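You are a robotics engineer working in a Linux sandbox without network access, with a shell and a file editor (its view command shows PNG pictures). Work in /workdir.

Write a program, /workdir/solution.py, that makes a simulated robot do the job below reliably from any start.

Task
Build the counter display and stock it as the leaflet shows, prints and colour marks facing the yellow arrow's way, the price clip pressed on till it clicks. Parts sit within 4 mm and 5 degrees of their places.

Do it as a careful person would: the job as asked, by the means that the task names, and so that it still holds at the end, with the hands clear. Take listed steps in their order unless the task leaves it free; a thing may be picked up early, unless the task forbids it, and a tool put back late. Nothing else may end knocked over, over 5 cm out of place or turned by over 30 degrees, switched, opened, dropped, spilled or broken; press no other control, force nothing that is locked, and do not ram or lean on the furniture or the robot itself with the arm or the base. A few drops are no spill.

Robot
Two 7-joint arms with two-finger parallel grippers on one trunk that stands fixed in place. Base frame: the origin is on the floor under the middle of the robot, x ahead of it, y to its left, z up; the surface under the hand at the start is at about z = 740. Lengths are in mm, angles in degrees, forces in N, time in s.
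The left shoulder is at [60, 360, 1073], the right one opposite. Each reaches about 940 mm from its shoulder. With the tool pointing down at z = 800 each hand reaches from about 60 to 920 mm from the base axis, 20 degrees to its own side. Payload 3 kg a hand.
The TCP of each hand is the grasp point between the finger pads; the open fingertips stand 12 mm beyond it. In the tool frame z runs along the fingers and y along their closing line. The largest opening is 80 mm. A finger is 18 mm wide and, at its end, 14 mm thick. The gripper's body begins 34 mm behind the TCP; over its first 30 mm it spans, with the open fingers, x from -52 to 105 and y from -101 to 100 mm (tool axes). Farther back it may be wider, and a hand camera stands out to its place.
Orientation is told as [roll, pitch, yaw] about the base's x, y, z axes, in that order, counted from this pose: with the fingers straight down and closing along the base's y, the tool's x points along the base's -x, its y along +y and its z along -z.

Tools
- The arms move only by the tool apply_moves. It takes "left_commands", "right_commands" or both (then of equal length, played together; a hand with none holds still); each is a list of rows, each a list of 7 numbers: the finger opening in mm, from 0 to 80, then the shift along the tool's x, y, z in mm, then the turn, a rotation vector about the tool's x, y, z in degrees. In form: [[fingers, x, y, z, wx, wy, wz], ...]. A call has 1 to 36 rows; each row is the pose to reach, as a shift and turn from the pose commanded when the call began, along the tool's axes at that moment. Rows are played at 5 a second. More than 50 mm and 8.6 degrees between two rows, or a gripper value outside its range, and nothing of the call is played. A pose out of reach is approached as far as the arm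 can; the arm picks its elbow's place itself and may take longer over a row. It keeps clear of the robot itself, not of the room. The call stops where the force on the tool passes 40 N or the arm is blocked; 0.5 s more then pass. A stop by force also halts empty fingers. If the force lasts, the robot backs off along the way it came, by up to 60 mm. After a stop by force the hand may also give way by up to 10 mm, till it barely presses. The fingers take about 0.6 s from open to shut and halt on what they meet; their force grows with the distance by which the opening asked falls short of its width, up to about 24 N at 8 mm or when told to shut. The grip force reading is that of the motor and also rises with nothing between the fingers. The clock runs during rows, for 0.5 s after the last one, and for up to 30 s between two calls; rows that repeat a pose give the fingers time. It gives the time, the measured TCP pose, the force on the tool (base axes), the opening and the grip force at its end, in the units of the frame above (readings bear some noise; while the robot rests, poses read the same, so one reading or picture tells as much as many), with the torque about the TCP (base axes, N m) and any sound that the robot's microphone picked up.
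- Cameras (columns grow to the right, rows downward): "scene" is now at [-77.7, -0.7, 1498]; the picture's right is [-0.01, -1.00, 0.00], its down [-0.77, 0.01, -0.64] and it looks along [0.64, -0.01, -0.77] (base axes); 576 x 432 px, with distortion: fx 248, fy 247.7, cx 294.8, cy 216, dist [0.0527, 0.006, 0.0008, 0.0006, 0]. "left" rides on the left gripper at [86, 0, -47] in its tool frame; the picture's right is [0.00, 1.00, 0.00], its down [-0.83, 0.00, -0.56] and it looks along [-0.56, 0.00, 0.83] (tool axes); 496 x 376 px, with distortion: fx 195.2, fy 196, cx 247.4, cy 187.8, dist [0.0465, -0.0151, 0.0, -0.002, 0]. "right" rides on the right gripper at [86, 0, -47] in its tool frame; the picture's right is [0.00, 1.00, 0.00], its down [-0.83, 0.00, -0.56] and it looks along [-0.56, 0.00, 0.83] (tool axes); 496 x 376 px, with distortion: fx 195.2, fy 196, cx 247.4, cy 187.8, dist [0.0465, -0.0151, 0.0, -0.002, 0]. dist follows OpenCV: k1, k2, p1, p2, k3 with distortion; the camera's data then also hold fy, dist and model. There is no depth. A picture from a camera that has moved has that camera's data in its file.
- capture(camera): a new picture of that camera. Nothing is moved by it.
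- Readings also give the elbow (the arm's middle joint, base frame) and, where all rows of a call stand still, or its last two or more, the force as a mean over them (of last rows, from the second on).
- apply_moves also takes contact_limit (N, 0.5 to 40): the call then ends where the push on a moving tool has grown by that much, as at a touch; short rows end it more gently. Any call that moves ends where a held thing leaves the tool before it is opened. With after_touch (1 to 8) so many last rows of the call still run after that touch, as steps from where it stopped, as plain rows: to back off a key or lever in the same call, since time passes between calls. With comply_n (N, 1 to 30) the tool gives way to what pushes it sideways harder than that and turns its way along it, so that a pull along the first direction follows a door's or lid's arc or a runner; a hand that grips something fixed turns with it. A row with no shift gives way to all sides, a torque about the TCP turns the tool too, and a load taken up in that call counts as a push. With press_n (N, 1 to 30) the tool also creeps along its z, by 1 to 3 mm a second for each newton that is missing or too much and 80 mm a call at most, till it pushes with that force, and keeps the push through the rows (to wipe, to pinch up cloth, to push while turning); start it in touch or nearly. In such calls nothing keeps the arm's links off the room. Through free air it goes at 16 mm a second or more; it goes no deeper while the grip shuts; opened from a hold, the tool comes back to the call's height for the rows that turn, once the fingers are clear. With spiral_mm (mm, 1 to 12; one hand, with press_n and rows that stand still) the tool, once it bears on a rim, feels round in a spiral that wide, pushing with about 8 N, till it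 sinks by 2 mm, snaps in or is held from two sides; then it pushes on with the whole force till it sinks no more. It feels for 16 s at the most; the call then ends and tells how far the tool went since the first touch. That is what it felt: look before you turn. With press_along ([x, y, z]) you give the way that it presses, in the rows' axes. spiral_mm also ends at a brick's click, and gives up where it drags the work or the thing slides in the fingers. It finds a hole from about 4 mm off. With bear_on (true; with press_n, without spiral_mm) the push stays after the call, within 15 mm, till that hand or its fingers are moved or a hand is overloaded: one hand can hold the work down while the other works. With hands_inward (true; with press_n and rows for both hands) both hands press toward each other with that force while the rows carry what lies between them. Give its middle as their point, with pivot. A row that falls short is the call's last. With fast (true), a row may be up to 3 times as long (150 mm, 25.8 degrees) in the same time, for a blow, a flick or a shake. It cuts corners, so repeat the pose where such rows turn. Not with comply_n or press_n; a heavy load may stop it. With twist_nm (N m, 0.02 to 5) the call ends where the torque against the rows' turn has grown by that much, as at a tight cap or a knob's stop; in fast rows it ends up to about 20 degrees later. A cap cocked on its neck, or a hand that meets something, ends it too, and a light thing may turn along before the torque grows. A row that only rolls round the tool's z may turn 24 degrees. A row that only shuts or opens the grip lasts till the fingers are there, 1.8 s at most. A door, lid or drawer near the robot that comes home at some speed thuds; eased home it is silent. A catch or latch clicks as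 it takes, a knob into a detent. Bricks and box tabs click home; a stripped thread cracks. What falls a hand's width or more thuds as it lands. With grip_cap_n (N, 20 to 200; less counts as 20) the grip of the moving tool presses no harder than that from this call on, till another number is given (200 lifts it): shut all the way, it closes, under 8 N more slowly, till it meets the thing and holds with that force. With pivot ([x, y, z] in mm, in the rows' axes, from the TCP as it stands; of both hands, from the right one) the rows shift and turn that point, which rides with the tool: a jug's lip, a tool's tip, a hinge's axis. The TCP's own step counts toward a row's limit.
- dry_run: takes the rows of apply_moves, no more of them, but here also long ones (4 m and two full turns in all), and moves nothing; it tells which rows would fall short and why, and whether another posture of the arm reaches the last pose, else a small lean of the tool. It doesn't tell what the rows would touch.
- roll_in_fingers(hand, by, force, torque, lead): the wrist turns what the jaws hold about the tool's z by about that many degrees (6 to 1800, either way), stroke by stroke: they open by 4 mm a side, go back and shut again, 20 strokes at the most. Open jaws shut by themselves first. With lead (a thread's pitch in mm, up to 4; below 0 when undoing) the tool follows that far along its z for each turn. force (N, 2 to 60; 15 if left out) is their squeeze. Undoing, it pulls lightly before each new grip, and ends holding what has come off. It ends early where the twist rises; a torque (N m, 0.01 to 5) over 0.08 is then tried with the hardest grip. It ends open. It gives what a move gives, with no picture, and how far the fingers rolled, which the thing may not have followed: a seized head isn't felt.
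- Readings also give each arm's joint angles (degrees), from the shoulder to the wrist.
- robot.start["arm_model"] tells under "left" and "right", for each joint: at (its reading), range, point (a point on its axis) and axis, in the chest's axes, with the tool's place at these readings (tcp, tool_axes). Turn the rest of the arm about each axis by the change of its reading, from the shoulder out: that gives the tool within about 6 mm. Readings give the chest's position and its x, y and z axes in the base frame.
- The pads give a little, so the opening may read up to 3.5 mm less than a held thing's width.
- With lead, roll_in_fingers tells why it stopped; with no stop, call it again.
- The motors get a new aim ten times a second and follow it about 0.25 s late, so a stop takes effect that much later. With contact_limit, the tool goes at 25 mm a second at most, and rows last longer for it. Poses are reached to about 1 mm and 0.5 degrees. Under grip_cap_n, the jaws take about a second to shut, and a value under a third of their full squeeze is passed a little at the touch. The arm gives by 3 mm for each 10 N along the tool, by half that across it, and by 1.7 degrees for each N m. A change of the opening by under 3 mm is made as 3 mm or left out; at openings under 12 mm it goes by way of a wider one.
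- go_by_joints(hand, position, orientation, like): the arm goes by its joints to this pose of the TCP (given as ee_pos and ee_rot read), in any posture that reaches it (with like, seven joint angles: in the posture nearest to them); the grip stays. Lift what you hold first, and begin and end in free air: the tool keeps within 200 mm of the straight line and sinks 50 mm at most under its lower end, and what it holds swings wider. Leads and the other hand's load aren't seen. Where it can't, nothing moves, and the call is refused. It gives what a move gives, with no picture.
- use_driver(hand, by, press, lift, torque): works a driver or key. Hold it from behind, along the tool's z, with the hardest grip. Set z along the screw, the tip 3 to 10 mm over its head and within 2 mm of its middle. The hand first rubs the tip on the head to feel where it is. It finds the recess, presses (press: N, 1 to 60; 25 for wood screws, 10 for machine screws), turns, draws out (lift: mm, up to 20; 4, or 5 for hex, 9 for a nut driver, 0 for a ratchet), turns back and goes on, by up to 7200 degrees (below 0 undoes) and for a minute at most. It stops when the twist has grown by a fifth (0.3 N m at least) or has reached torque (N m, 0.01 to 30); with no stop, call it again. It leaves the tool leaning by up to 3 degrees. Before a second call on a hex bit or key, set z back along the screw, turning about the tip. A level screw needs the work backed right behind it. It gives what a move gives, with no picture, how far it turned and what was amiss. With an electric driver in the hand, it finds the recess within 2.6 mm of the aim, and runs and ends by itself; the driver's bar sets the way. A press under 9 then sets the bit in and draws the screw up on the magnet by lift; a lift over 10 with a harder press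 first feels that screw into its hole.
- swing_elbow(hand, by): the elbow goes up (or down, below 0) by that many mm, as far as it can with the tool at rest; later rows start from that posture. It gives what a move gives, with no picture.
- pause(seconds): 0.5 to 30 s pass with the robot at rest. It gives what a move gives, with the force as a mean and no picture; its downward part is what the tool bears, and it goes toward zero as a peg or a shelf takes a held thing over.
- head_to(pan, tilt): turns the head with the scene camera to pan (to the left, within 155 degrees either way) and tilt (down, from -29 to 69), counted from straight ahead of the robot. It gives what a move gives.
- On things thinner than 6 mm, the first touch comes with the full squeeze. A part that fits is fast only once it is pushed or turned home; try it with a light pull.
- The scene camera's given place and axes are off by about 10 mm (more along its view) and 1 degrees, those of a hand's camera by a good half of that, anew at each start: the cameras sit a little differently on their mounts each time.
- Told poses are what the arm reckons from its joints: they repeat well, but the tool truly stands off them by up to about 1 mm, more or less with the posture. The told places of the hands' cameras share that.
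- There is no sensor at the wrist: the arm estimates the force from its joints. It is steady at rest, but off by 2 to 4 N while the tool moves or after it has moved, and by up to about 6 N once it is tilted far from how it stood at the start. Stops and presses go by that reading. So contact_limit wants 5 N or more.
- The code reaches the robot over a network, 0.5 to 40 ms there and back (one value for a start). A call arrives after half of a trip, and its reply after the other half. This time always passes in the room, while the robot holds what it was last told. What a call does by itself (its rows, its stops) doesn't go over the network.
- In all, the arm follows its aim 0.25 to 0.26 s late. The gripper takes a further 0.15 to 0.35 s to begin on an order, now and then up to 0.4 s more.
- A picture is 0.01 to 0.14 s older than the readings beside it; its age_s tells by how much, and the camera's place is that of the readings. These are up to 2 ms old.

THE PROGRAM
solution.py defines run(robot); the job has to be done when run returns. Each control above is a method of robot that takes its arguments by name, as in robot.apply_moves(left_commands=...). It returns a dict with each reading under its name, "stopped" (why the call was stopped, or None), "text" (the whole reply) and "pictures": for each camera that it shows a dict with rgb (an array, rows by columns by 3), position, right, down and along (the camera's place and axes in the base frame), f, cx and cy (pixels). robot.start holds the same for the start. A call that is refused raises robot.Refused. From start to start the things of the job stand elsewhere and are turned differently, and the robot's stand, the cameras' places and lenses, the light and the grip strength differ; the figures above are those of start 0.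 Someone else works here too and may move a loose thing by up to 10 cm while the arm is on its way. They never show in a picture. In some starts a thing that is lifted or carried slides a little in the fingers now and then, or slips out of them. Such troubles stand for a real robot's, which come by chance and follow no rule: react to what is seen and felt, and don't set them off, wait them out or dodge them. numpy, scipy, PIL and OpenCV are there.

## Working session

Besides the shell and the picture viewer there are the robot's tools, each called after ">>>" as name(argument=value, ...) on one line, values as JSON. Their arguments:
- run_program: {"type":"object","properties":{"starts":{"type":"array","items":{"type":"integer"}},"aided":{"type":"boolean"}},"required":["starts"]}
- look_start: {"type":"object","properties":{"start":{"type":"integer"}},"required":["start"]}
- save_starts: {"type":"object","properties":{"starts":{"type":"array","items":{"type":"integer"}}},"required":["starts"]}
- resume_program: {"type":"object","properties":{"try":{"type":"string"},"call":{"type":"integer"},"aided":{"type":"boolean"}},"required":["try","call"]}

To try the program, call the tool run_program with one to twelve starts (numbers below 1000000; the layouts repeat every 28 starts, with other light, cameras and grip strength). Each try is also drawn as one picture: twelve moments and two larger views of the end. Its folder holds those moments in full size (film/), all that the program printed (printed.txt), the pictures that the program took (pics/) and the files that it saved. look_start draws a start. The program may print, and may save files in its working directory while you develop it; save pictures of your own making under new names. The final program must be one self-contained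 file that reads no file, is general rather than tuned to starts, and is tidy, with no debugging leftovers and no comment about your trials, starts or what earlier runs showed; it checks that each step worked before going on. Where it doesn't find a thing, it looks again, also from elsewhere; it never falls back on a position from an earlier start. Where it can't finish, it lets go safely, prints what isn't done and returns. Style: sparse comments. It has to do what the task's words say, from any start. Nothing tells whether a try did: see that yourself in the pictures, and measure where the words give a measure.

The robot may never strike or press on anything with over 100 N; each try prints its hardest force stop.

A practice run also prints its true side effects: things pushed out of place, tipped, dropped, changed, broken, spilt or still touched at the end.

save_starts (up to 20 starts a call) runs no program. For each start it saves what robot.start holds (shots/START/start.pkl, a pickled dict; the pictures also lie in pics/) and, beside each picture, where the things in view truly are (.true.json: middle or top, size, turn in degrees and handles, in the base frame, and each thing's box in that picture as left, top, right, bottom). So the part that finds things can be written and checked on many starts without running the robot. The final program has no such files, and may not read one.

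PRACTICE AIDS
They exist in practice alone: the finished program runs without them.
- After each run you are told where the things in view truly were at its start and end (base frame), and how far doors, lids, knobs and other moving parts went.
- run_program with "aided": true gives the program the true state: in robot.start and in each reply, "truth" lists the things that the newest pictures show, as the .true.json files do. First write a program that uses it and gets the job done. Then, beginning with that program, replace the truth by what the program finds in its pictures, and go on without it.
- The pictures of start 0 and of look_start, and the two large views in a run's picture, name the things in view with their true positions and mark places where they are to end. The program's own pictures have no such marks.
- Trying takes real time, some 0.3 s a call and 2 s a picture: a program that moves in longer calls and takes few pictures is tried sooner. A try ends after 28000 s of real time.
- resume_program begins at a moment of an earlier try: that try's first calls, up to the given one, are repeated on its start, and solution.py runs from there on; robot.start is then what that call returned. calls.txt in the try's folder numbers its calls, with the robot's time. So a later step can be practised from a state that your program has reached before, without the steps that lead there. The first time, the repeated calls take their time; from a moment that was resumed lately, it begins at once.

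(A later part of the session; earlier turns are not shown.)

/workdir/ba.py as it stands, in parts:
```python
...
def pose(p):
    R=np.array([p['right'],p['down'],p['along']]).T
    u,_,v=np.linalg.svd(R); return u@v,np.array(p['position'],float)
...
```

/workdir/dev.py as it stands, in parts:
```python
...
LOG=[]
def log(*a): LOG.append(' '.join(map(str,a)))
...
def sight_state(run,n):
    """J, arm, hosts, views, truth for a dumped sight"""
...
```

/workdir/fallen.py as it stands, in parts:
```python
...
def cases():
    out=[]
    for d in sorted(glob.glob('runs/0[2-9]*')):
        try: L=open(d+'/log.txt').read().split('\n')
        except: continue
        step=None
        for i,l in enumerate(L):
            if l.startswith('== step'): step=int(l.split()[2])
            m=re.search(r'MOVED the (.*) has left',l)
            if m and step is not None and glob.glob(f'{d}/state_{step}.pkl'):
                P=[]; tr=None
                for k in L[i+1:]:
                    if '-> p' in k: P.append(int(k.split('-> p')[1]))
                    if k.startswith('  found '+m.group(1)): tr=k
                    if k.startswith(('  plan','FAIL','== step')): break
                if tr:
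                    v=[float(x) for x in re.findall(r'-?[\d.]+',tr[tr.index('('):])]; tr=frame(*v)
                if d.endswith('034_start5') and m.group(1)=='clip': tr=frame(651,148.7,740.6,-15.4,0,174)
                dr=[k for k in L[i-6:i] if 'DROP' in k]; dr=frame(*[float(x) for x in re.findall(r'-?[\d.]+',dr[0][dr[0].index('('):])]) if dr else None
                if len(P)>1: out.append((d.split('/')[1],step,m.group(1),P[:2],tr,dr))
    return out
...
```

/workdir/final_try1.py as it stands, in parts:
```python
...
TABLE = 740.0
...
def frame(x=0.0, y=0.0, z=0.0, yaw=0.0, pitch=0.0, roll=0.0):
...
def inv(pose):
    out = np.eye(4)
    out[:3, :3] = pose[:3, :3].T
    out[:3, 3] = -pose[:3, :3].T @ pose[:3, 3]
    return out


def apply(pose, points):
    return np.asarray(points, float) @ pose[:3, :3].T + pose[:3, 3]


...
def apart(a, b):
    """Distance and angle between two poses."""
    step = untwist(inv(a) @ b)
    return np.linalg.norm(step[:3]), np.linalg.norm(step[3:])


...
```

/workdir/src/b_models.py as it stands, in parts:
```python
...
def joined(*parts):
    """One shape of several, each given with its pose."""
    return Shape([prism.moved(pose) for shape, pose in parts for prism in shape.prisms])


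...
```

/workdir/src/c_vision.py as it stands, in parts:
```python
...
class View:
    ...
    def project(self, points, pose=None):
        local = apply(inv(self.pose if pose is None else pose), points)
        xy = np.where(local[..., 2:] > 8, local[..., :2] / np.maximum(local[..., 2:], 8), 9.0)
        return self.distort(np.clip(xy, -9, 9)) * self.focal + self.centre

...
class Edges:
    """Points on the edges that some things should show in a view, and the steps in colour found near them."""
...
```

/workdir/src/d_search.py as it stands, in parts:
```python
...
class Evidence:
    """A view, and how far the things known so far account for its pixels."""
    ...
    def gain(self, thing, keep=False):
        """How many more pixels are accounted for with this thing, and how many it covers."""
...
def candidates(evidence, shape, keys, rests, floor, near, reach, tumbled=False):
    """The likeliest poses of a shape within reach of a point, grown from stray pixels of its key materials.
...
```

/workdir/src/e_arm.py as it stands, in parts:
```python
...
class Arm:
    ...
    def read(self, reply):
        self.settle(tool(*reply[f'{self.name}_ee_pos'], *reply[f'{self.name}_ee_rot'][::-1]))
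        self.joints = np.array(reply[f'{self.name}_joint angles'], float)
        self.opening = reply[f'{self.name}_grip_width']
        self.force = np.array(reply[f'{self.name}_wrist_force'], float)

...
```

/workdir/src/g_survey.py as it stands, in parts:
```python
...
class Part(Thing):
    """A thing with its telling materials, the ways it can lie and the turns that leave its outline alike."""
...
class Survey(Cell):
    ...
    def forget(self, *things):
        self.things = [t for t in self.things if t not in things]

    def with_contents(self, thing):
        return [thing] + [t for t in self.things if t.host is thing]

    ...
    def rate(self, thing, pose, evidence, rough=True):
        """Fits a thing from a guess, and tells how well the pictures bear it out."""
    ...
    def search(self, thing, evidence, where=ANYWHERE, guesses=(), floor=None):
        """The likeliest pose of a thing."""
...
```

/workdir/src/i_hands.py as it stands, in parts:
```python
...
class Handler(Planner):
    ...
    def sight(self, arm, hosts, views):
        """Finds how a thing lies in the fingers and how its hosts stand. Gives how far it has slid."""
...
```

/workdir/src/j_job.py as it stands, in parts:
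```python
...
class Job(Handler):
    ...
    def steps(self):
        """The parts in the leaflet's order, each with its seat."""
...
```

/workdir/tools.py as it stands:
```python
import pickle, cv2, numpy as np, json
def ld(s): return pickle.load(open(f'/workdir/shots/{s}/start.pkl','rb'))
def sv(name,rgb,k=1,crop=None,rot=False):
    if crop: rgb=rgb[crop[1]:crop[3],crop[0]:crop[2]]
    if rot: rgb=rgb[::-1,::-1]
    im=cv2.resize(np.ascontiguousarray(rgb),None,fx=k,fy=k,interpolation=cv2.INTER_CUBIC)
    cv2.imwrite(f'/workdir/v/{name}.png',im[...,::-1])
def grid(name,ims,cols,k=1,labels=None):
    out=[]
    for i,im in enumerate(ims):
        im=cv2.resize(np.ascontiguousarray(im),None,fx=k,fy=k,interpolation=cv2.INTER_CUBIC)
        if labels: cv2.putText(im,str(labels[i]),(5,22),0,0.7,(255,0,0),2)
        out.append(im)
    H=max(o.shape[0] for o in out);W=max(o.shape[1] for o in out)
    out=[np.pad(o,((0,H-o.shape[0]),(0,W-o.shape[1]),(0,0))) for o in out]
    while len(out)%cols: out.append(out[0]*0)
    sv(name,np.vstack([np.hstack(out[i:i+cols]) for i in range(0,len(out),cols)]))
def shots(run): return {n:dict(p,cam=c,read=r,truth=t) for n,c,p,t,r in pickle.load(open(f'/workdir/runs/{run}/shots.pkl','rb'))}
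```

```bash
cd /workdir && cat t41.py && cat dev.py && cat devrun.py devstate.py x3.py
```

```text
from dev import *
import sys
run,n=sys.argv[1],int(sys.argv[2])
J,arm,hosts,views,T,d=sight_state(run,n)
b=J.base; ims=[]
for P in (b.pose,d['after']['base']):
    print(pstr(P))
    for v in views: ims.append(overlay(v,[b.at(P)],[o for o in J.things if o is not b],1))
grid('a',ims,4,.8)
import warnings; warnings.filterwarnings('ignore','Gimbal')
import glob, pickle, time, json
from tools import sv, grid, shots, ld
for f in sorted(glob.glob('/workdir/src/[a-y]_*.py')): exec(compile(open(f).read(),f,'exec'))
np.set_printoptions(precision=2,suppress=True,linewidth=170)
T0=ConvexHull(rectangle(200,1000,-750,750))
def tpose(r,h): return frame(*r[h+'_ee_pos'],*r[h+'_ee_rot'][::-1])@DOWN
def mkview(p,mount=None,read=None,cam=None,table=None):
    r=read or p['read']; cam=cam or p['cam']
    hands=[Thing(h,hand_shape(round(r[h+'_grip_width'])),tpose(r,h)) for h in('left','right')]
    return View(p,cam,np.eye(4) if mount is None else mount,hands,table or T0)
def overlay(v,things,others=(),k=2,crop=None,flip=True):
    e=Edges(v,things,[o for o in others if o not in things],3,2.0)
    im=cv2.resize(np.clip(v.image,0,255).astype('u1'),None,fx=k,fy=k,interpolation=cv2.INTER_CUBIC)
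    m=(e.strength*np.exp(-.5*(e.place/.8)**2)).max(1,initial=0)
    for p,q in zip(e.pixels,m): cv2.circle(im,tuple(int(round(c)) for c in (p+.5)*k-.5),0 if k<3 else 1,(0,255,0) if q>.3 else (255,0,0),-1)
    if crop is not None: im=im[int(crop[1]*k):int(crop[3]*k),int(crop[0]*k):int(crop[2]*k)]
    return im[::-1,::-1] if flip and v.camera!='scene' else im
def render(v,things):
    px=np.mgrid[0:v.size[1],0:v.size[0]].reshape(2,-1).T[:,::-1].astype(float)
    d,o,m,f=cast(v.pose[:3,3],v.rays(px),things+v.hands)
    return shade(m,f).reshape(v.size[1],v.size[0],3).astype('u1'),m.reshape(v.size[::-1]),f[:,2].reshape(v.size[::-1])
def pstr(P):
    r=Rotation.from_matrix(P[:3,:3]).as_euler('xyz',degrees=True)
    return '(%.1f %.1f %.1f | yaw %.2f p %.2f r %.2f)'%(*P[:3,3],r[2],r[1],r[0])
def fitdims(builder,kw,things,views,others,iters=3,prior=1.5):
    """fit builder's keyword dims given poses"""
    kw=dict(kw); names=list(kw)
    for it in range(iters):
        sh=[builder(i,**kw) for i in range(len(things))]
        for t,s in zip(things,sh): t.shape=s
        sets=[Edges(v,things,[o for o in others if o not in things],4,2.5) for v in views]
        J=[]
        alt=[[builder(i,**dict(kw,**{n:kw[n]+ (.002 if abs(kw[n])<1 and kw[n]!=0 else .05)})) for i in range(len(things))] for n in names]
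        for e in sets:
            j=np.zeros((len(e.owner),len(names)))
            for i,t in enumerate(things):
                r=e.owner==i
                for k in range(len(names)):
                    en=alt[k][i].ends[e.edge[r]]; P=en[:,0]+e.share[r,None]*(en[:,1]-en[:,0])
                    j[r,k]=((e.view.project(apply(t.pose,P))-e.pixels[r])*e.normal[r]).sum(1)/.05*prior
            J.append(j)
        st,m,inf=settle(np.vstack(J),np.vstack([e.strength for e in sets]),np.vstack([e.place for e in sets]),np.zeros(len(names)),np.zeros(len(names)),3)
        for n,s in zip(names,st): kw[n]+=s*prior*(.04 if abs(kw[n])<1 and kw[n]!=0 else 1)
    for i,t in enumerate(things): t.shape=builder(i,**kw)
    print(things[0].name,', '.join('%s=%.2f(%.2f)'%(n,kw[n],s) for n,s in zip(names,np.sqrt(np.diag(np.linalg.inv(inf)))*prior)),'match %.2f'%m.mean())
    return kw
def defaults(f):
    import inspect
    return {k:p.default for k,p in inspect.signature(f).parameters.items() if p.default is not inspect._empty}
LOG=[]
def log(*a): LOG.append(' '.join(map(str,a)))
class Fake:
    class Refused(Exception): pass
    def __init__(s,st): s.start=st
    def dry_run(s,**k): return {'text':''}
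def truth(s): return json.load(open(f'/workdir/shots/{s%28}/pics/000_scene.true.json'))['things']
def off(P,mid,T,name):
    c=[t for t in T if t['name']==name]; m=apply(P,mid)
    if not c: return None
    t=min(c,key=lambda t:np.linalg.norm(m-t['centre'])); return np.r_[m-t['centre'],wrap(heading(P[:,0])-t['yaw'])]
def pics(run): return [pickle.load(open(f,'rb')) for f in sorted(glob.glob(f'/workdir/runs/{run}/p[0-9]*.pkl'))]
def pic(run,i): return pickle.load(open(f'/workdir/runs/{run}/p{i:03d}.pkl','rb'))
def show(run,idx,cols=4,k=.7,name='a'): grid(name,[pic(run,i)['rgb'][::-1,::-1] for i in idx],cols,k,labels=list(idx))

def offline(run,tag,last=None):
    run=sorted(glob.glob(f'/workdir/runs/{run}*'))[0]
    st=pickle.load(open(f'{run}/state_{tag}.pkl','rb')); s0=ld(0)
    start={**s0,**st.get('last',{}),**(last or {})}
    J=Job(Fake(start))
    for n,p,h,pl,*su in st['things']: J.put(J.part[n],p,h and J.part[h],pl); J.part[n].askew=(su+[False,False])[1]
    L=J.part['leaflet']
    if L.pose[2,2]>.99: L.pose=L.pose@frame(0,0,5,roll=-30.7)
    for a,s in zip(J.arms,st['arms']): a.mount,a.camera,a.asked,a.aim,a.moves=s
    for a,(n,g,w) in zip(J.arms,st.get('held',[])): a.held,a.grip,a.width=n and J.part[n],g,w
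    J.overviews=[]; J.table=st.get('table',J.table); J.bench.pose=frame(*J.tray.pose[:2,3]-[228,0],TABLE); J.table=ConvexHull(np.maximum(J.table.points,[J.tray.pose[0,3]-208,-np.inf]))
    for a,(im,p) in zip(J.arms,st['over']):
        v=View(s0['pictures'][a.name],a.name,np.eye(4),[],J.table); v.image,v.pose=im,p; J.overviews.append(v)
    return J
def sight_state(run,n):
    """J, arm, hosts, views, truth for a dumped sight"""
    run=sorted(glob.glob(f'/workdir/runs/{run}*'))[0]; d=pickle.load(open(f'{run}/sight_{n:03d}.pkl','rb')); J=offline(run.split('/')[-1],0); J.things=[]
    for nm,p,h,pl in d['things']: J.put(J.part[nm],p,h and J.part[h],pl)
    arm=getattr(J,d['arm']); views=[]
    for a,p,j in zip(J.arms,d['poses'],d['joints']): a.pose,a.joints=p,j
    arm.held,arm.grip=J.part[d['held']],d['grip']
    if abs(d['shape']-1).max()>1e-6: arm.held.shape=joined((arm.held.usual,np.diag([*d['shape'],1])))
    for i in range(n-d['nv'],n):
        p=pickle.load(open(f'{run}/p{i:03d}.pkl','rb'))
        for a in J.arms: a.opening=p['read'][a.name+'_grip_width']
        a=getattr(J,p['cam']); o=J.other(a); views.append(View(p,a.name,a.mount,[a.hand(),o.hand(),o.forearm(o.joints)],J.table))
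    return J,arm,[J.part[h] for h in d['hosts']],views,p['truth'],d
def zoom(v,things,others,at,w=60,k=4):
    c=v.project(at); x0,y0=int(np.clip(c[0]-w,0,v.size[0]-2*w)),int(np.clip(c[1]-w,0,v.size[1]-2*w))
    return overlay(v,things,others,k,(x0,y0,x0+2*w,y0+2*w))


# ---- dev wrapper
import warnings; warnings.filterwarnings('ignore','Gimbal')
import pickle as _pk, time as _tm
np.set_printoptions(precision=1,suppress=True,linewidth=200)
_LOG=open('log.txt','a')
def log(*a): print(*a,file=_LOG,flush=True)
def pstr(P):
    r=Rotation.from_matrix(P[:3,:3]).as_euler('xyz',degrees=True)
    return '(%.1f %.1f %.1f | %.1f %.1f %.1f)'%(*P[:3,3],r[2],r[1],r[0])
class Spy:
    def __init__(s,r): s.r=r; s.start=r.start; s.Refused=r.Refused; s.n=0; s.last=r.start; s.np=0
    def fill(s):
        s.start=dict(s.start,pictures={h:s.r.capture(camera=h)['pictures'][h] for h in('left','right')}); return s
    def __getattr__(s,name):
        f=getattr(s.r,name)
        def g(**kw):
            t=_tm.time(); o=f(**kw); s.n+=1
            if name=='capture':
                p=dict(o['pictures'][kw['camera']]); p['rgb']=np.array(p['rgb']); p['cam']=kw['camera']; p['truth']=o.get('truth')
                p['read']={k:v for k,v in s.last.items() if k not in('pictures','text','truth')}
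                _pk.dump(p,open('p%03d.pkl'%s.np,'wb')); log('#%d capture %s -> p%03d'%(s.n,kw['camera'],s.np)); s.np+=1
            elif name=='dry_run': log('#%d dry'%s.n,o['text'][:150].replace('\n',' '))
            else:
                s.last=o; h=kw.get('hand') or ('left' if 'left_commands' in kw else 'right')
                snd=[l for l in o['text'].split('\n') if l.startswith('heard')]
                log('#%d %s %s t%.0f n%d'%(s.n,name[:5],h[0],o['time'],len(kw.get(h+'_commands',[]))),o[h+'_ee_pos'],o[h+'_ee_rot'][::-1],'w',o[h+'_grip_width'],'F',o[h+'_wrist_force'],{k:v for k,v in kw.items() if 'commands' not in k and k not in('position','orientation','like')} or '',(o['stopped'] or '')[:STOPLEN],*snd)
            return o
        return g
STOPLEN=90
import os,traceback
def save_state(J,tag):
    st=dict(bench=J.bench.pose,table=J.table,n=J.robot.n,np=J.robot.np,things=[(t.name,t.pose,t.host and t.host.name,t.play,t.sure,t.askew) for t in J.things],arms=[(a.mount,a.camera,a.asked,a.aim,a.moves) for a in J.arms],
            last={k:v for k,v in J.robot.last.items() if k not in('pictures','truth')},model=J.robot.start['arm_model'],held=[(a.held and a.held.name,a.grip,getattr(a,'width',0)) for a in J.arms],
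            over=[(v.image,v.pose) for v in getattr(J,'overviews',[])])
    _pk.dump(st,open('state_%s.pkl'%tag,'wb'))
def load_state(J,path):
    st=_pk.load(open(path,'rb'))
    for n,p,h,pl,*su in st['things']: J.put(J.part[n],p,h and J.part[h],pl); J.part[n].sure,J.part[n].askew=(su+[False,False])[:2]
    L=J.part['leaflet']
    if L.pose[2,2]>.99: L.pose=L.pose@frame(0,0,5,roll=-30.7)
    for a,s in zip(J.arms,st['arms']): a.mount,a.camera,a.asked,a.aim,a.moves=s
    J.robot.n=st['n']; J.overviews=[]; J.bench.pose=frame(*J.tray.pose[:2,3]-[228,0],TABLE); J.table=ConvexHull(np.maximum(st["table"].points,[J.tray.pose[0,3]-208,-np.inf]))
    for a,(im,p) in zip(J.arms,st['over']):
        v=View(J.robot.start['pictures'][a.name],a.name,np.eye(4),[],J.table); v.image,v.pose=im,p; J.overviews.append(v)

_sight=Job.sight
def _sight2(J,arm,hosts,views):
    d=dict(np=J.robot.np,nv=len(views),cams=[v.camera for v in views],arm=arm.name,held=arm.held.name,hosts=[h.name for h in hosts],grip=arm.grip,poses=[a.pose for a in J.arms],joints=[a.joints for a in J.arms],
        things=[(t.name,t.pose,t.host and t.host.name,t.play) for t in J.things],shape=(arm.held.shape.high-arm.held.shape.low)/(arm.held.usual.high-arm.held.usual.low))
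    r=_sight(J,arm,hosts,views); d['after']={t.name:t.pose for t in J.things}
    _pk.dump(d,open('sight_%03d.pkl'%d['np'],'wb')); return r
Job.sight=_sight2
def run(robot):
    J=Job(Spy(robot).fill() if RESUME else Spy(robot))
    try:
        if RESUME: load_state(J,'/workdir/runs/%s/state_%d.pkl'%RESUME); J.robot.n+=2
        else: J.survey()
        for i,(thing,seat) in enumerate(J.steps()):
            if RESUME and i<RESUME[1]: continue
            if i>STOP: break
            save_state(J,i); log('== step',i,thing.name,'call',J.robot.n)
            J.install(thing,seat)
        else:
            save_state(J,50); log('== step 50 inspect call',J.robot.n)
            log('NOTE inspect',[t.name for t in J.inspect()])
            J.stand_down(); log('DONE')
    except Exception as e: log('FAIL',repr(e),' < '.join('%s:%d'%(f.name,f.lineno) for f in traceback.extract_tb(e.__traceback__)[::-1])); save_state(J,99)
```

```bash
cd /workdir && for f in runs/0[2-3]*/log.txt; do awk -v f=$f '/^== step/{s=$3" "$4" "$5} /MOVED/{print f, "["s"]", $0}' $f; done | sed 's#runs/##; s#/log.txt##' | grep -v "left the fingers" | awk '{k=$0; sub(/^[^ ]* /,"",k); print}' | grep -v "^03[3-6]" | cut -c1-120 | tail -50; ls runs | tail -30 | tr '\n' ' '
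```

```text
028_start9 [3 brace call]   MOVED the brace is not where it was
029_start15 [0 clip call]   MOVED the clip is not where it was
029_start8 [4 lip balm]   MOVED the lip balm tier is not where it was
030_start11 [5 serum tier]   MOVED the serum tier is not where it was
030_start11 [5 serum tier]   MOVED the serum tier was not between the fingers
030_start11 [5 serum tier]   MOVED the serum tier was not between the fingers
030_start11 [5 serum tier]   MOVED the serum tier was not between the fingers
030_start11 [5 serum tier]   MOVED the serum tier was not between the fingers
030_start11 [5 serum tier]   MOVED the serum tier was not between the fingers
030_start11 [5 serum tier]   MOVED the serum tier was not between the fingers
030_start11 [5 serum tier]   MOVED the serum tier was not between the fingers
030_start11 [5 serum tier]   MOVED the serum tier was not between the fingers
030_start29 [17 topper call]   MOVED the topper is not where it was
030_start32 [0 clip call]   MOVED the clip is not where it was
030_start33 [0 clip call]   MOVED the clip is not where it was
030_start38 [0 clip call]   MOVED the clip is not where it was
037_start57 [0 clip call]   MOVED the clip could not be reached by the fingers
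037_start66 [10 pink serum]   MOVED the pink serum is not where it was
037_start66 [10 pink serum]   MOVED the pink serum is not where it was
037_start66 [10 pink serum]   MOVED the pink serum is not where it was
037_start66 [10 pink serum]   MOVED the pink serum is not where it was
037_start66 [10 pink serum]   MOVED the pink serum is not where it was
037_start66 [10 pink serum]   MOVED the pink serum is not where it was
037_start66 [10 pink serum]   MOVED the pink serum is not where it was
037_start66 [10 pink serum]   MOVED the pink serum is not where it was
037_start66 [10 pink serum]   MOVED the pink serum is not where it was
037_start76 [16 header call]   MOVED the header is not where it was
038_start74 [1 near wing]   MOVED the near wing is not where it was
038_start84 [5 serum tier]   MOVED the serum tier is not where it was
038_start86 [5 serum tier]   MOVED the serum tier is not where it was
035_start1 035_start11 035_start26 035_start5 035_start6 035_start9 036_start26 036_start5 036_start6 036_start9 037_start57 037_start61 037_start66 037_start67 037_start74 037_start76 037_start82 037_start83 038_start66 038_start74 038_start84 038_start86 038_start87 038_start88 038_start90 038_start91 038_start92 038_start93 038_start96 038_start97 
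```

```bash
cd /workdir && cat src/d_search.py | sed -n 1,188p
```

```text
# ---------------------------------------------------------------- finding things

ON_SIDES = [(0, 90), (0, -90), (90, 0), (-90, 0)]


def lying(shape, *turns):
    """The poses in which a shape lies on a level top, for some (pitch, roll)."""
    poses = [frame(0, 0, 0, 0, pitch, roll) for pitch, roll in turns]
    return [raised(pose, -apply(pose, shape.corners)[:, 2].min()) for pose in poses]


def spread_out(points, count):
    """The numbers of about so many points that stand for all of them."""
    middles = kmeans2(points, min(int(count) + 2, len(points)), minit='++', seed=0)[0]
    return np.linalg.norm(points - middles[:, None], axis=2).argmin(1)


@functools.cache
def surface(shape):
    """Points that stand for a shape's outside: place, normal times area, and material."""
    body = Thing('', shape, frame(0, 0, 9000))
    random = np.random.default_rng(0)
    out = []
    for axis, sign in itertools.product(range(3), (-1, 1)):
        normal = sign * np.eye(3)[axis]
        aims = random.uniform(shape.low, shape.high, (1500, 3)) + 9000 * UP
        eye = body.middle + 8000 * normal
        rays = (aims - eye) / np.linalg.norm(aims - eye, axis=1)[:, None]
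        depth, owner, material, _ = cast(eye, rays, [body])
        area = np.delete(shape.high - shape.low, axis).prod() / len(rays)
        for kind in np.unique(material[owner == 0]):
            hits = np.flatnonzero((owner == 0) & (material == kind))
            some = spread_out(aims[hits] * (1 - abs(normal)), np.sqrt(len(hits) * area) * 14 / min(shape.radius, 130))
            some = hits[some]
            out += [np.r_[eye + depth[i] * rays[i] - 9000 * UP, normal * area * len(hits) / len(some), kind]
                    for i in some]
    out = np.array(out)
    return out[:, :3], out[:, 3:6], out[:, 6].astype(int)


def agreement(seen, expected):
    """As likeness, for logarithms of colours, and less forgiving of what is too bright."""
    ratio = seen - expected
    level = ratio.mean(-1)
    tint = (ratio * ratio).sum(-1) - 3 * level * level
    return np.exp(-tint / 0.045 - (level / np.where(level > 0, 0.55, 0.8)) ** 2)


def logarithm(colours):
    return np.log(np.maximum(colours, 0) + 15).astype(np.float32)


class Evidence:
    """A view, and how far the things known so far account for its pixels."""

    def __init__(self, view, known, stride=2):
        self.view, self.stride, self.eye = view, stride, view.pose[:3, 3]
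        self.pixels = np.mgrid[0:view.size[0]:stride, 0:view.size[1]:stride].reshape(2, -1).T
        self.rows = len(range(0, view.size[1], stride))
        self.rays = view.rays(self.pixels)
        self.logs = logarithm(cv2.GaussianBlur(view.image, (0, 0), 0.7))
        self.seen = self.logs[self.pixels[:, 1], self.pixels[:, 0]]
        self.depth, owner, material, facing = cast(self.eye, self.rays, [*known, *view.hands])
        self.known = agreement(self.seen, logarithm(shade(material, facing)))
        self.known[(owner < 0) & ~within(view.table, self.eye + self.rays * self.depth[:, None])] = 0.6
        hands = (material == MATERIAL['hand']).reshape(-1, self.rows).astype(np.uint8)
        self.depth[cv2.dilate(hands, np.ones((5, 5))).ravel() > 0] = 0

    def gain(self, thing, keep=False):
        """How many more pixels are accounted for with this thing, and how many it covers."""
        index = np.flatnonzero(passes(self.eye, self.rays, thing.bounds))
        depth, owner, material, facing = cast(self.eye, self.rays[index], [thing])
        front = (owner == 0) & (depth < self.depth[index] + 0.5)
        index = index[front]
        fits = agreement(self.seen[index], logarithm(shade(material[front], facing[front])))
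        gained = float((fits - self.known[index]).sum())
        if keep:
            self.depth[index], self.known[index] = depth[front], fits
        return np.array([gained, len(index)]) * self.stride ** 2

    def cells(self, pixels):
        pixels = np.clip(np.rint(pixels), 0, self.view.size - 1).astype(int) // self.stride
        return pixels[..., 0] * self.rows + pixels[..., 1]

    def guess(self, shape, poses):
        """A quick gain for many poses of a shape."""
        points, areas, materials = surface(shape)
        turn = poses[:, :3, :3].transpose(0, 2, 1)
        points, areas = points @ turn + poses[:, None, :3, 3], areas @ turn
        to_eye = self.eye - points
        distance = np.linalg.norm(to_eye, axis=2)
        size = (areas * to_eye).sum(2) / distance ** 3 * self.view.focal.prod()
        pose, point = np.nonzero(size > 0)
        pixels = np.rint(self.view.project(points[pose, point])).astype(int)
        inside = self.view.inside(pixels, 0)
        pose, point, pixels = pose[inside], point[inside], pixels[inside]
        cell = self.cells(pixels)
        areas = areas[pose, point]
        expected = logarithm(shade(materials[point], areas / np.linalg.norm(areas, axis=1)[:, None]))
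        gain = agreement(self.logs[pixels[:, 1], pixels[:, 0]], expected) - self.known[cell] - 0.1
        return np.bincount(pose, gain * size[pose, point] * (distance[pose, point] < self.depth[cell] + 6), len(poses))


def table_outline(views):
    """The outline of the large patches of table top that some views show."""
    points = []
    for view in views:
        logs = logarithm(cv2.GaussianBlur(view.image, (0, 0), 1.5))
        bare = agreement(logs, logarithm(PALETTE[MATERIAL['table']])) > 0.7
        _, patch, stats, _ = cv2.connectedComponentsWithStats(
            cv2.morphologyEx(bare.astype(np.uint8), cv2.MORPH_OPEN, np.ones((5, 5))))
        sizes = stats[1:, cv2.CC_STAT_AREA]
        rays = view.rays(np.argwhere(np.r_[False, sizes > 0.15 * sizes.max(initial=0)][patch])[::7, ::-1])
        rays = rays[rays[:, 2] < -0.25]
        points.append(view.pose[:2, 3] + rays[:, :2] * (TABLE - view.pose[2, 3]) / rays[:, 2:])
    return ConvexHull(np.vstack(points))


def candidates(evidence, shape, keys, rests, floor, near, reach, tumbled=False):
    """The likeliest poses of a shape within reach of a point, grown from stray pixels of its key materials.

    A state holds x, y, yaw, the number of a rest, and for a tumbled thing also lift, pitch and roll."""
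    random = np.random.default_rng(1)
    points, _, materials = surface(shape)
    rests = np.array(lying(shape, (0, 0), (180, 0), *ON_SIDES) if tumbled else rests)
    heights = rests[:, 2] @ np.r_[shape.middle, 1]
    seeds, size = 14000 if tumbled else 1500, min(shape.radius, 90)

    def poses_of(states):
        rest = states[:, 3].astype(int)
        poses = np.tile(np.eye(4), (len(states), 1, 1))
        poses[:, :3, :3] = Rotation.from_euler('ZYX', states[:, [2, 5, 6]], degrees=True).as_matrix() @ rests[rest, :3, :3]
        poses[:, :3, 3] = (np.c_[states[:, :2], floor(states[:, :2]) + heights[rest] + states[:, 4]]
                           - poses[:, :3, :3] @ shape.middle)
        return poses

    def allowed(states):
        close = (np.hypot(*(states[:, :2] - near[:2]).T) < reach) & (states[:, 4] < 110)
        return close & within(evidence[0].view.table, states)

    def scores(states):
        batches = np.array_split(poses_of(states), 1 + len(states) // 2000)
        gains = np.concatenate([sum(e.guess(shape, poses) for e in evidence) for poses in batches])
        return gains * np.exp(-abs(states[:, 4]) / 70) - 1e6 * ~allowed(states)

    found = [np.zeros((0, 7))]
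    for e, key in itertools.product(evidence, keys):
        colour = logarithm(PALETTE[MATERIAL[key]] * 0.75)
        weight = np.maximum(agreement(e.seen, colour) - e.known - 0.15, 0) * (e.depth > 0) * (e.rays[:, 2] < -0.2)
        if not weight.any():
            continue
        rays = e.rays[random.choice(len(weight), 8 * seeds, p=weight / weight.sum(dtype=float))]
        states = np.c_[np.tile(near[:2], (len(rays), 1)), random.uniform(-180, 180, len(rays)),
                       random.integers(len(rests), size=len(rays)), random.exponential(30 * tumbled, len(rays)),
                       random.normal(0, 20 * tumbled, (len(rays), 2))]
        states[::3, 4:] = 0
        poses = poses_of(states)
        spots = random.choice(points[materials == MATERIAL[key]], len(rays))
        spots = (poses[:, :3, :3] @ spots[..., None])[..., 0] + poses[:, :3, 3]
        states[:, :2] += (e.eye + rays * ((spots[:, 2] - e.eye[2]) / rays[:, 2])[:, None] - spots)[:, :2]
        found.append(states[allowed(states)][:seeds // len(evidence)])
    states = np.vstack(found)
    if not len(states):
        return []
    steps = np.array([size * 0.2, size * 0.2, 16, 0, size * 0.2 * tumbled, 14 * tumbled, 14 * tumbled])
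    for keep, spread in ((40, 1.0), (30, 0.7), (20, 0.45), (14, 0.3), (12, 0.2), (10, 0.12)):
        for _ in range(1 + 2 * tumbled):
            states = distinct(states, scores(states), size, keep * (1 + tumbled), 0.15 * tumbled)
            trials = np.repeat(states[:, None], 24, 1)
            trials[:, 4:] += random.normal(size=(len(states), 20, 7)) * spread * steps
            trials[:, 1:4, 2] += [90, 180, 270]
            trials[:, 4:7, 3] = random.integers(len(rests), size=(len(states), 3))
            states = trials.reshape(-1, 7)
    return list(poses_of(distinct(states, scores(states), size, 5 + 3 * tumbled, 0.15 * tumbled)))


def distinct(states, scores, size, count, crowding):
    """The best states that differ from each other; each one taken lowers the scores around it by a share."""
    out = []
    while len(states) and len(out) < count:
        out.append(states[scores.argmax()])
        step = states - out[-1]
        far = np.hypot(*step[:, :2].T) / size
        keep = (far > 0.3) | (abs(wrap(step[:, 2])) > 25) | (step[:, 3] != 0)
        states, scores = states[keep], (scores - crowding * abs(scores) * (far < 1.2))[keep]
    return np.array(out)
```

```bash
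cd /workdir && cat > t42.py <<'E'
# perturb believed base pose in first sights; is a moved base noticed?
from dev import *
import sys,re
part=int(sys.argv[1]); N=int(sys.argv[2]); steps=eval(sys.argv[3]) if len(sys.argv)>3 else (0,0,1,2,3,5,8,16)
rnd=np.random.default_rng(part)
runs=[r for r in sorted(glob.glob('runs/03[78]*')) if not r.endswith(('038_start66','037_start74'))]
res=collections.Counter(); t0=time.time()
for k in range(N):
    run=runs[rnd.integers(len(runs))]; step=steps[rnd.integers(len(steps))]
    L=open(run+'/log.txt').read().split('== step %d '%step)
    if len(L)<2: continue
    L=L[1].split('== step')[0].split('\n'); ns=[]
    for l in L:
        m=re.search(r'-> p(\d+)',l)
        if m: n=int(m[1])+1
        if l.startswith('  sight') and ' base ' in l: ns.append(n)
    if not ns: continue
    J,arm,hosts,views,T,d=sight_state(run.split('/')[-1],ns[0])
    mode=k%4
    if mode==0: dx=dy=dw=0
    else:
        r=rnd.uniform(6,100) if mode==1 else rnd.uniform(6,40); a=rnd.uniform(0,360) if mode<3 else 90*rnd.integers(4)+rnd.normal()*6
        dx,dy,dw=r*np.cos(np.radians(a)),r*np.sin(np.radians(a)),rnd.normal()*rnd.choice([0,3,12])
    M=J.base.pose@frame(dx,dy,0,dw)@inv(J.base.pose)
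    for t in J.with_contents(J.base): t.pose=M@t.pose
    LOG.clear(); t=time.time()
    try:
        J.sight(arm,hosts,views); e=apart(J.base.pose,d['after']['base']); out='ok' if e[0]<1.5 and e[1]<1 else 'WRONG'
    except Moved: out='moved'; e=(0,0)
    res[mode==0,out]+=1
    if out=='WRONG' or (mode==0 and out!='ok') or '-v' in sys.argv: print(run[5:],step,ns[0],'%.0f %.0f %.1f'%(dx,dy,dw),out,'%.1f %.1f'%e,'%.1fs'%(time.time()-t),[l[-70:] for l in LOG if 'sight' in l or 'stand' in l])
print(dict(res),'%.0fs'%(time.time()-t0))
E
(python t42.py 0 60 > o0.txt 2>&1 &  python t42.py 1 60 > o1.txt 2>&1; wait); cut -c1-200 o0.txt o1.txt
```

```text
038_start96 3 34 -30 -8 -3.8 WRONG 29.6 5.2 2.1s [' -0.12] brace 0.63/266 base 0.03/708 near wi 0.53/137 far win 0.07/512']
038_start91 2 30 -2 -40 2.6 WRONG 38.0 0.1 1.8s ['g [-0.46 -0.09  0.61 -0.29 -0.21  0.29] far win 0.60/479 base 0.35/604']
038_start90 2 28 -3 -18 0.6 WRONG 11.2 0.1 1.7s ['g [ 2.62  0.65 -1.19  0.05 -0.18  0.  ] far win 0.74/560 base 0.40/892']
038_start87 0 21 -3 -21 -7.9 WRONG 3.8 0.2 1.2s ['lip [-0.32  0.21 -1.15 -0.41  0.07 -0.06] clip 0.69/191 base 0.47/1209']
038_start97 0 23 -13 -7 3.9 WRONG 3.4 0.9 1.3s ['lip [-0.09  0.58  0.69  0.31  0.79 -0.06] clip 0.65/196 base 0.33/1473']
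038_start92 0 18 4 31 0.0 WRONG 27.6 0.0 1.3s ['lip [ 0.57 -0.18 -1.16 -0.59  0.18  0.06] clip 0.73/220 base 0.38/1220']
038_start96 2 28 -3 -22 0.0 WRONG 23.0 0.1 1.3s ['g [-0.27  0.19  0.33  0.05 -0.11 -0.07] far win 0.62/389 base 0.46/685']
038_start92 5 48 26 5 -0.0 WRONG 20.9 0.0 2.4s ['0.03] serum t 0.74/649 base 0.32/312 near wi 0.04/190 far win 0.06/136']
037_start57 0 23 2 -23 -2.3 WRONG 23.1 0.1 1.3s ['lip [ 0.19  0.6   1.08 -0.17 -0.04  0.22] clip 0.69/187 base 0.36/1467']
038_start91 1 22 11 -9 -0.0 WRONG 10.8 0.1 1.3s [' [ 0.82 -0.01  0.39  0.06 -0.11  0.23] near wi 0.69/333 base 0.45/1402']
037_start67 1 22 1 -34 1.8 WRONG 33.3 0.0 1.2s [' [ 1.08  0.06  0.04 -0.29 -0.24  0.17] near wi 0.55/516 base 0.35/1008']
037_start57 5 52 -9 7 -1.3 WRONG 3.7 0.1 2.7s ['0.23] serum t 0.79/677 base 0.34/410 near wi 0.59/284 far win 0.31/285']
038_start87 5 50 -13 -0 -0.0 WRONG 3.2 0.1 2.8s ['0.04] serum t 0.68/790 base 0.27/310 near wi 0.17/226 far win 0.45/180']
038_start86 3 36 6 16 1.8 WRONG 11.8 0.2 2.7s ['6 -0.15] brace 0.39/401 base 0.41/674 near wi 0.30/33 far win 0.16/333']
037_start76 0 19 14 -14 -2.4 WRONG 18.7 0.4 1.5s ['lip [ 0.54  1.1   5.15  0.81 -2.01 -0.83] clip 0.47/198 base 0.21/1179']
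038_start96 0 18 -0 -37 -0.0 WRONG 39.9 0.4 1.4s ['lip [ 0.11  0.19 -0.42 -0.28  0.11 -0.01] clip 0.66/140 base 0.26/1094']
{(True, 'ok'): 15, (False, 'ok'): 3, (False, 'WRONG'): 16, (False, 'moved'): 25} 124s
038_start91 16 122 19 -6 10.9 WRONG 14.8 8.1 3.3s ['100 far win 0.28/57 cream t 0.10/210 lip bal 0.10/271 serum t 0.11/252']
038_start74 1 29 -19 -6 3.5 WRONG 25.7 0.1 1.6s [' [ 3.04 -0.25  4.5  -0.16  0.34 -0.81] near wi 0.63/280 base 0.23/1283']
038_start97 0 23 13 42 -0.0 WRONG 39.5 0.1 1.3s ['lip [-2.23  0.56 -1.05  0.13  0.58 -0.11] clip 0.55/157 base 0.24/1393']
038_start91 8 68 -3 -26 -0.0 WRONG 29.7 0.1 1.4s ['2/185 base 0.01/290 cream t 0.09/544 lip bal 0.10/602 serum t 0.24/527']
037_start67 5 48 33 -8 0.8 WRONG 28.0 0.0 2.4s ['0.08] serum t 0.63/752 base 0.05/241 near wi 0.10/221 far win 0.28/140']
037_start57 2 33 3 -36 0.8 WRONG 38.4 0.3 1.6s ['g [-0.86  0.72  0.12  0.04 -0.38  0.25] far win 0.48/518 base 0.43/538']
037_start76 5 52 6 -12 10.6 WRONG 15.1 10.2 2.5s ['0.23] serum t 0.75/702 base 0.06/232 near wi 0.13/193 far win 0.26/174']
037_start61 1 22 -3 -19 1.0 WRONG 23.6 0.0 1.6s ['g [-0.14 -0.04  1.03  0.09 -0.18  0.37] near wi 0.73/397 base 0.41/946']
037_start66 2 31 -2 35 3.7 WRONG 38.2 0.3 1.8s ['g [ 0.42  0.59  0.02  0.01 -0.24 -0.41] far win 0.70/456 base 0.34/725']
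038_start93 0 18 4 100 -0.0 WRONG 106.7 0.4 1.3s ['clip [-0.06 -0.09 -0.14  0.31  0.26  0.09] clip 0.65/221 base 0.31/421']
037_start66 2 31 2 20 2.0 WRONG 19.4 0.3 1.4s ['g [ 0.17  0.58  0.13 -0.01 -0.17 -0.34] far win 0.70/459 base 0.39/745']
038_start90 5 46 -38 13 0.0 WRONG 40.2 0.1 2.4s ['0.18] serum t 0.66/789 base 0.35/285 near wi 0.08/132 far win 0.05/157']
037_start61 0 18 -6 14 -0.0 WRONG 12.8 0.1 1.3s ['lip [ 0.33 -0.09 -0.72  0.07  0.02  0.15] clip 0.74/158 base 0.41/1336']
038_start96 3 34 1 -39 -2.1 WRONG 35.6 0.0 2.5s [' -0.21] brace 0.61/274 base 0.28/788 near wi 0.20/152 far win 0.14/586']
037_start83 16 128 -71 -0 -0.0 WRONG 66.6 0.7 3.5s ['70 far win 0.10/119 cream t 0.22/279 lip bal 0.28/136 serum t 0.23/413']
038_start97 1 29 1 -32 -3.5 WRONG 27.0 0.0 1.3s [' [ 0.68  0.88  0.13 -0.11 -0.34 -0.28] near wi 0.71/518 base 0.44/1014']
037_start67 16 136 8 -12 0.5 WRONG 4.0 0.2 3.2s ['110 far win 0.45/80 cream t 0.60/323 lip bal 0.61/329 serum t 0.63/315']
038_start90 16 115 25 -2 2.5 WRONG 15.7 0.4 2.6s ['77 far win 0.24/102 cream t 0.39/432 lip bal 0.32/352 serum t 0.34/418']
037_start83 8 70 -14 13 -0.1 WRONG 15.5 0.1 2.0s ['6/162 base 0.26/219 cream t 0.29/398 lip bal 0.12/282 serum t 0.12/270']
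038_start97 2 35 3 18 0.0 WRONG 14.9 0.1 1.4s ['g [ 0.24  0.91  0.49 -0.   -0.31 -0.24] far win 0.64/483 base 0.39/642']
037_start57 16 126 -26 -12 -0.0 WRONG 25.3 0.2 2.6s ['/24 far win 0.13/99 cream t 0.20/239 lip bal 0.22/335 serum t 0.24/318']
037_start57 16 126 -11 0 2.3 WRONG 7.2 0.2 2.3s ['33 far win 0.51/116 cream t 0.60/228 lip bal 0.62/335 serum t 0.66/336']
{(True, 'ok'): 15, (False, 'WRONG'): 22, (False, 'moved'): 20, (False, 'ok'): 3} 125s
```

```bash
cd /workdir && python - <<'E'
s=open('t42.py').read()
s=s.replace("    res[mode==0,out]+=1\n","""    res[mode==0,out]+=1
    if out!='moved':
        C=J.with_contents(J.base); ev=[Evidence(v,[t for t in J.things if t not in C]) for v in views]
        whole=Part('base',joined(*((t.shape,inv(J.base.pose)@t.pose) for t in C)),['yellow','teal']); whole.pose=J.base.pose
        g=sum(e.gain(whole) for e in ev)
        sets=[Edges(v,C,[t for t in J.things if t not in C],2.5) for v in views]
        m=np.concatenate([(e.strength*np.exp(-.5*(e.place/.8)**2)).max(1,initial=0) for e in sets])
        sl=[]
        for e in sets:
            P=np.vstack([apply(C[o].pose,l)[None] for o,l in zip(e.owner,e.local)]) if len(e.owner) else np.zeros((0,3))
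            sl.append(np.stack([((e.view.project(P+J.base.pose[:3,a])-e.pixels)*e.normal).sum(1) for a in(0,1)],1))
        sl=np.vstack(sl); sl/=np.linalg.norm(sl,axis=1)[:,None]+.1
        A=(sl.T*m)@sl; B=sl.T@sl
        import scipy.linalg
        ev_=scipy.linalg.eigvalsh(A,B)
        t=time.time(); J.forget(*C); stay=J.rate(whole,whole.pose,ev,False)
        ps=candidates(ev,whole.shape,whole.keys,whole.rests,lambda xy:np.full(len(xy),TABLE),whole.middle,130)
        fs=[J.rate(whole,p,ev) for p in ps[:3]]; f=max(fs,key=lambda f:f.merit)
        print('S',out,step,'off %.0f'%e[0],'share %.2f'%(g[0]/g[1]),'sup %.2f'%m.mean(),'eig %.2f %.2f'%tuple(ev_),'stay %d found %d ratio %.2f apart %.0f true %.0f'%(stay.merit,f.merit,f.merit/(stay.merit+1),apart(f.pose,whole.pose)[0],apart(f.pose,d['after']['base'])[0]),'%.1fs'%(time.time()-t))
    continue
""")
open('t43.py','w').write(s)
E
(python t43.py 0 60 > o0.txt 2>&1 &  python t43.py 1 60 > o1.txt 2>&1; wait); cat o0.txt o1.txt | sort -k2,2 -k3,3n | cut -c1-200
```

```text
                                  ~^^^
                                  ~^^^
  File "/workdir/t43.py", line 48, in <module>
  File "/workdir/t43.py", line 48, in <module>
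    print('S',out,step,'off %.0f'%e[0],'share %.2f'%(g[0]/g[1]),'sup %.2f'%m.mean(),'eig %.2f %.2f'%tuple(ev_),'stay %d found %d ratio %.2f apart %.0f true %.0f'%(stay.merit,f.merit,f.merit/(stay.meri
    print('S',out,step,'off %.0f'%e[0],'share %.2f'%(g[0]/g[1]),'sup %.2f'%m.mean(),'eig %.2f %.2f'%tuple(ev_),'stay %d found %d ratio %.2f apart %.0f true %.0f'%(stay.merit,f.merit,f.merit/(stay.meri
TypeError: 'Edges' object is not subscriptable
TypeError: 'Edges' object is not subscriptable
Traceback (most recent call last):
Traceback (most recent call last):
```

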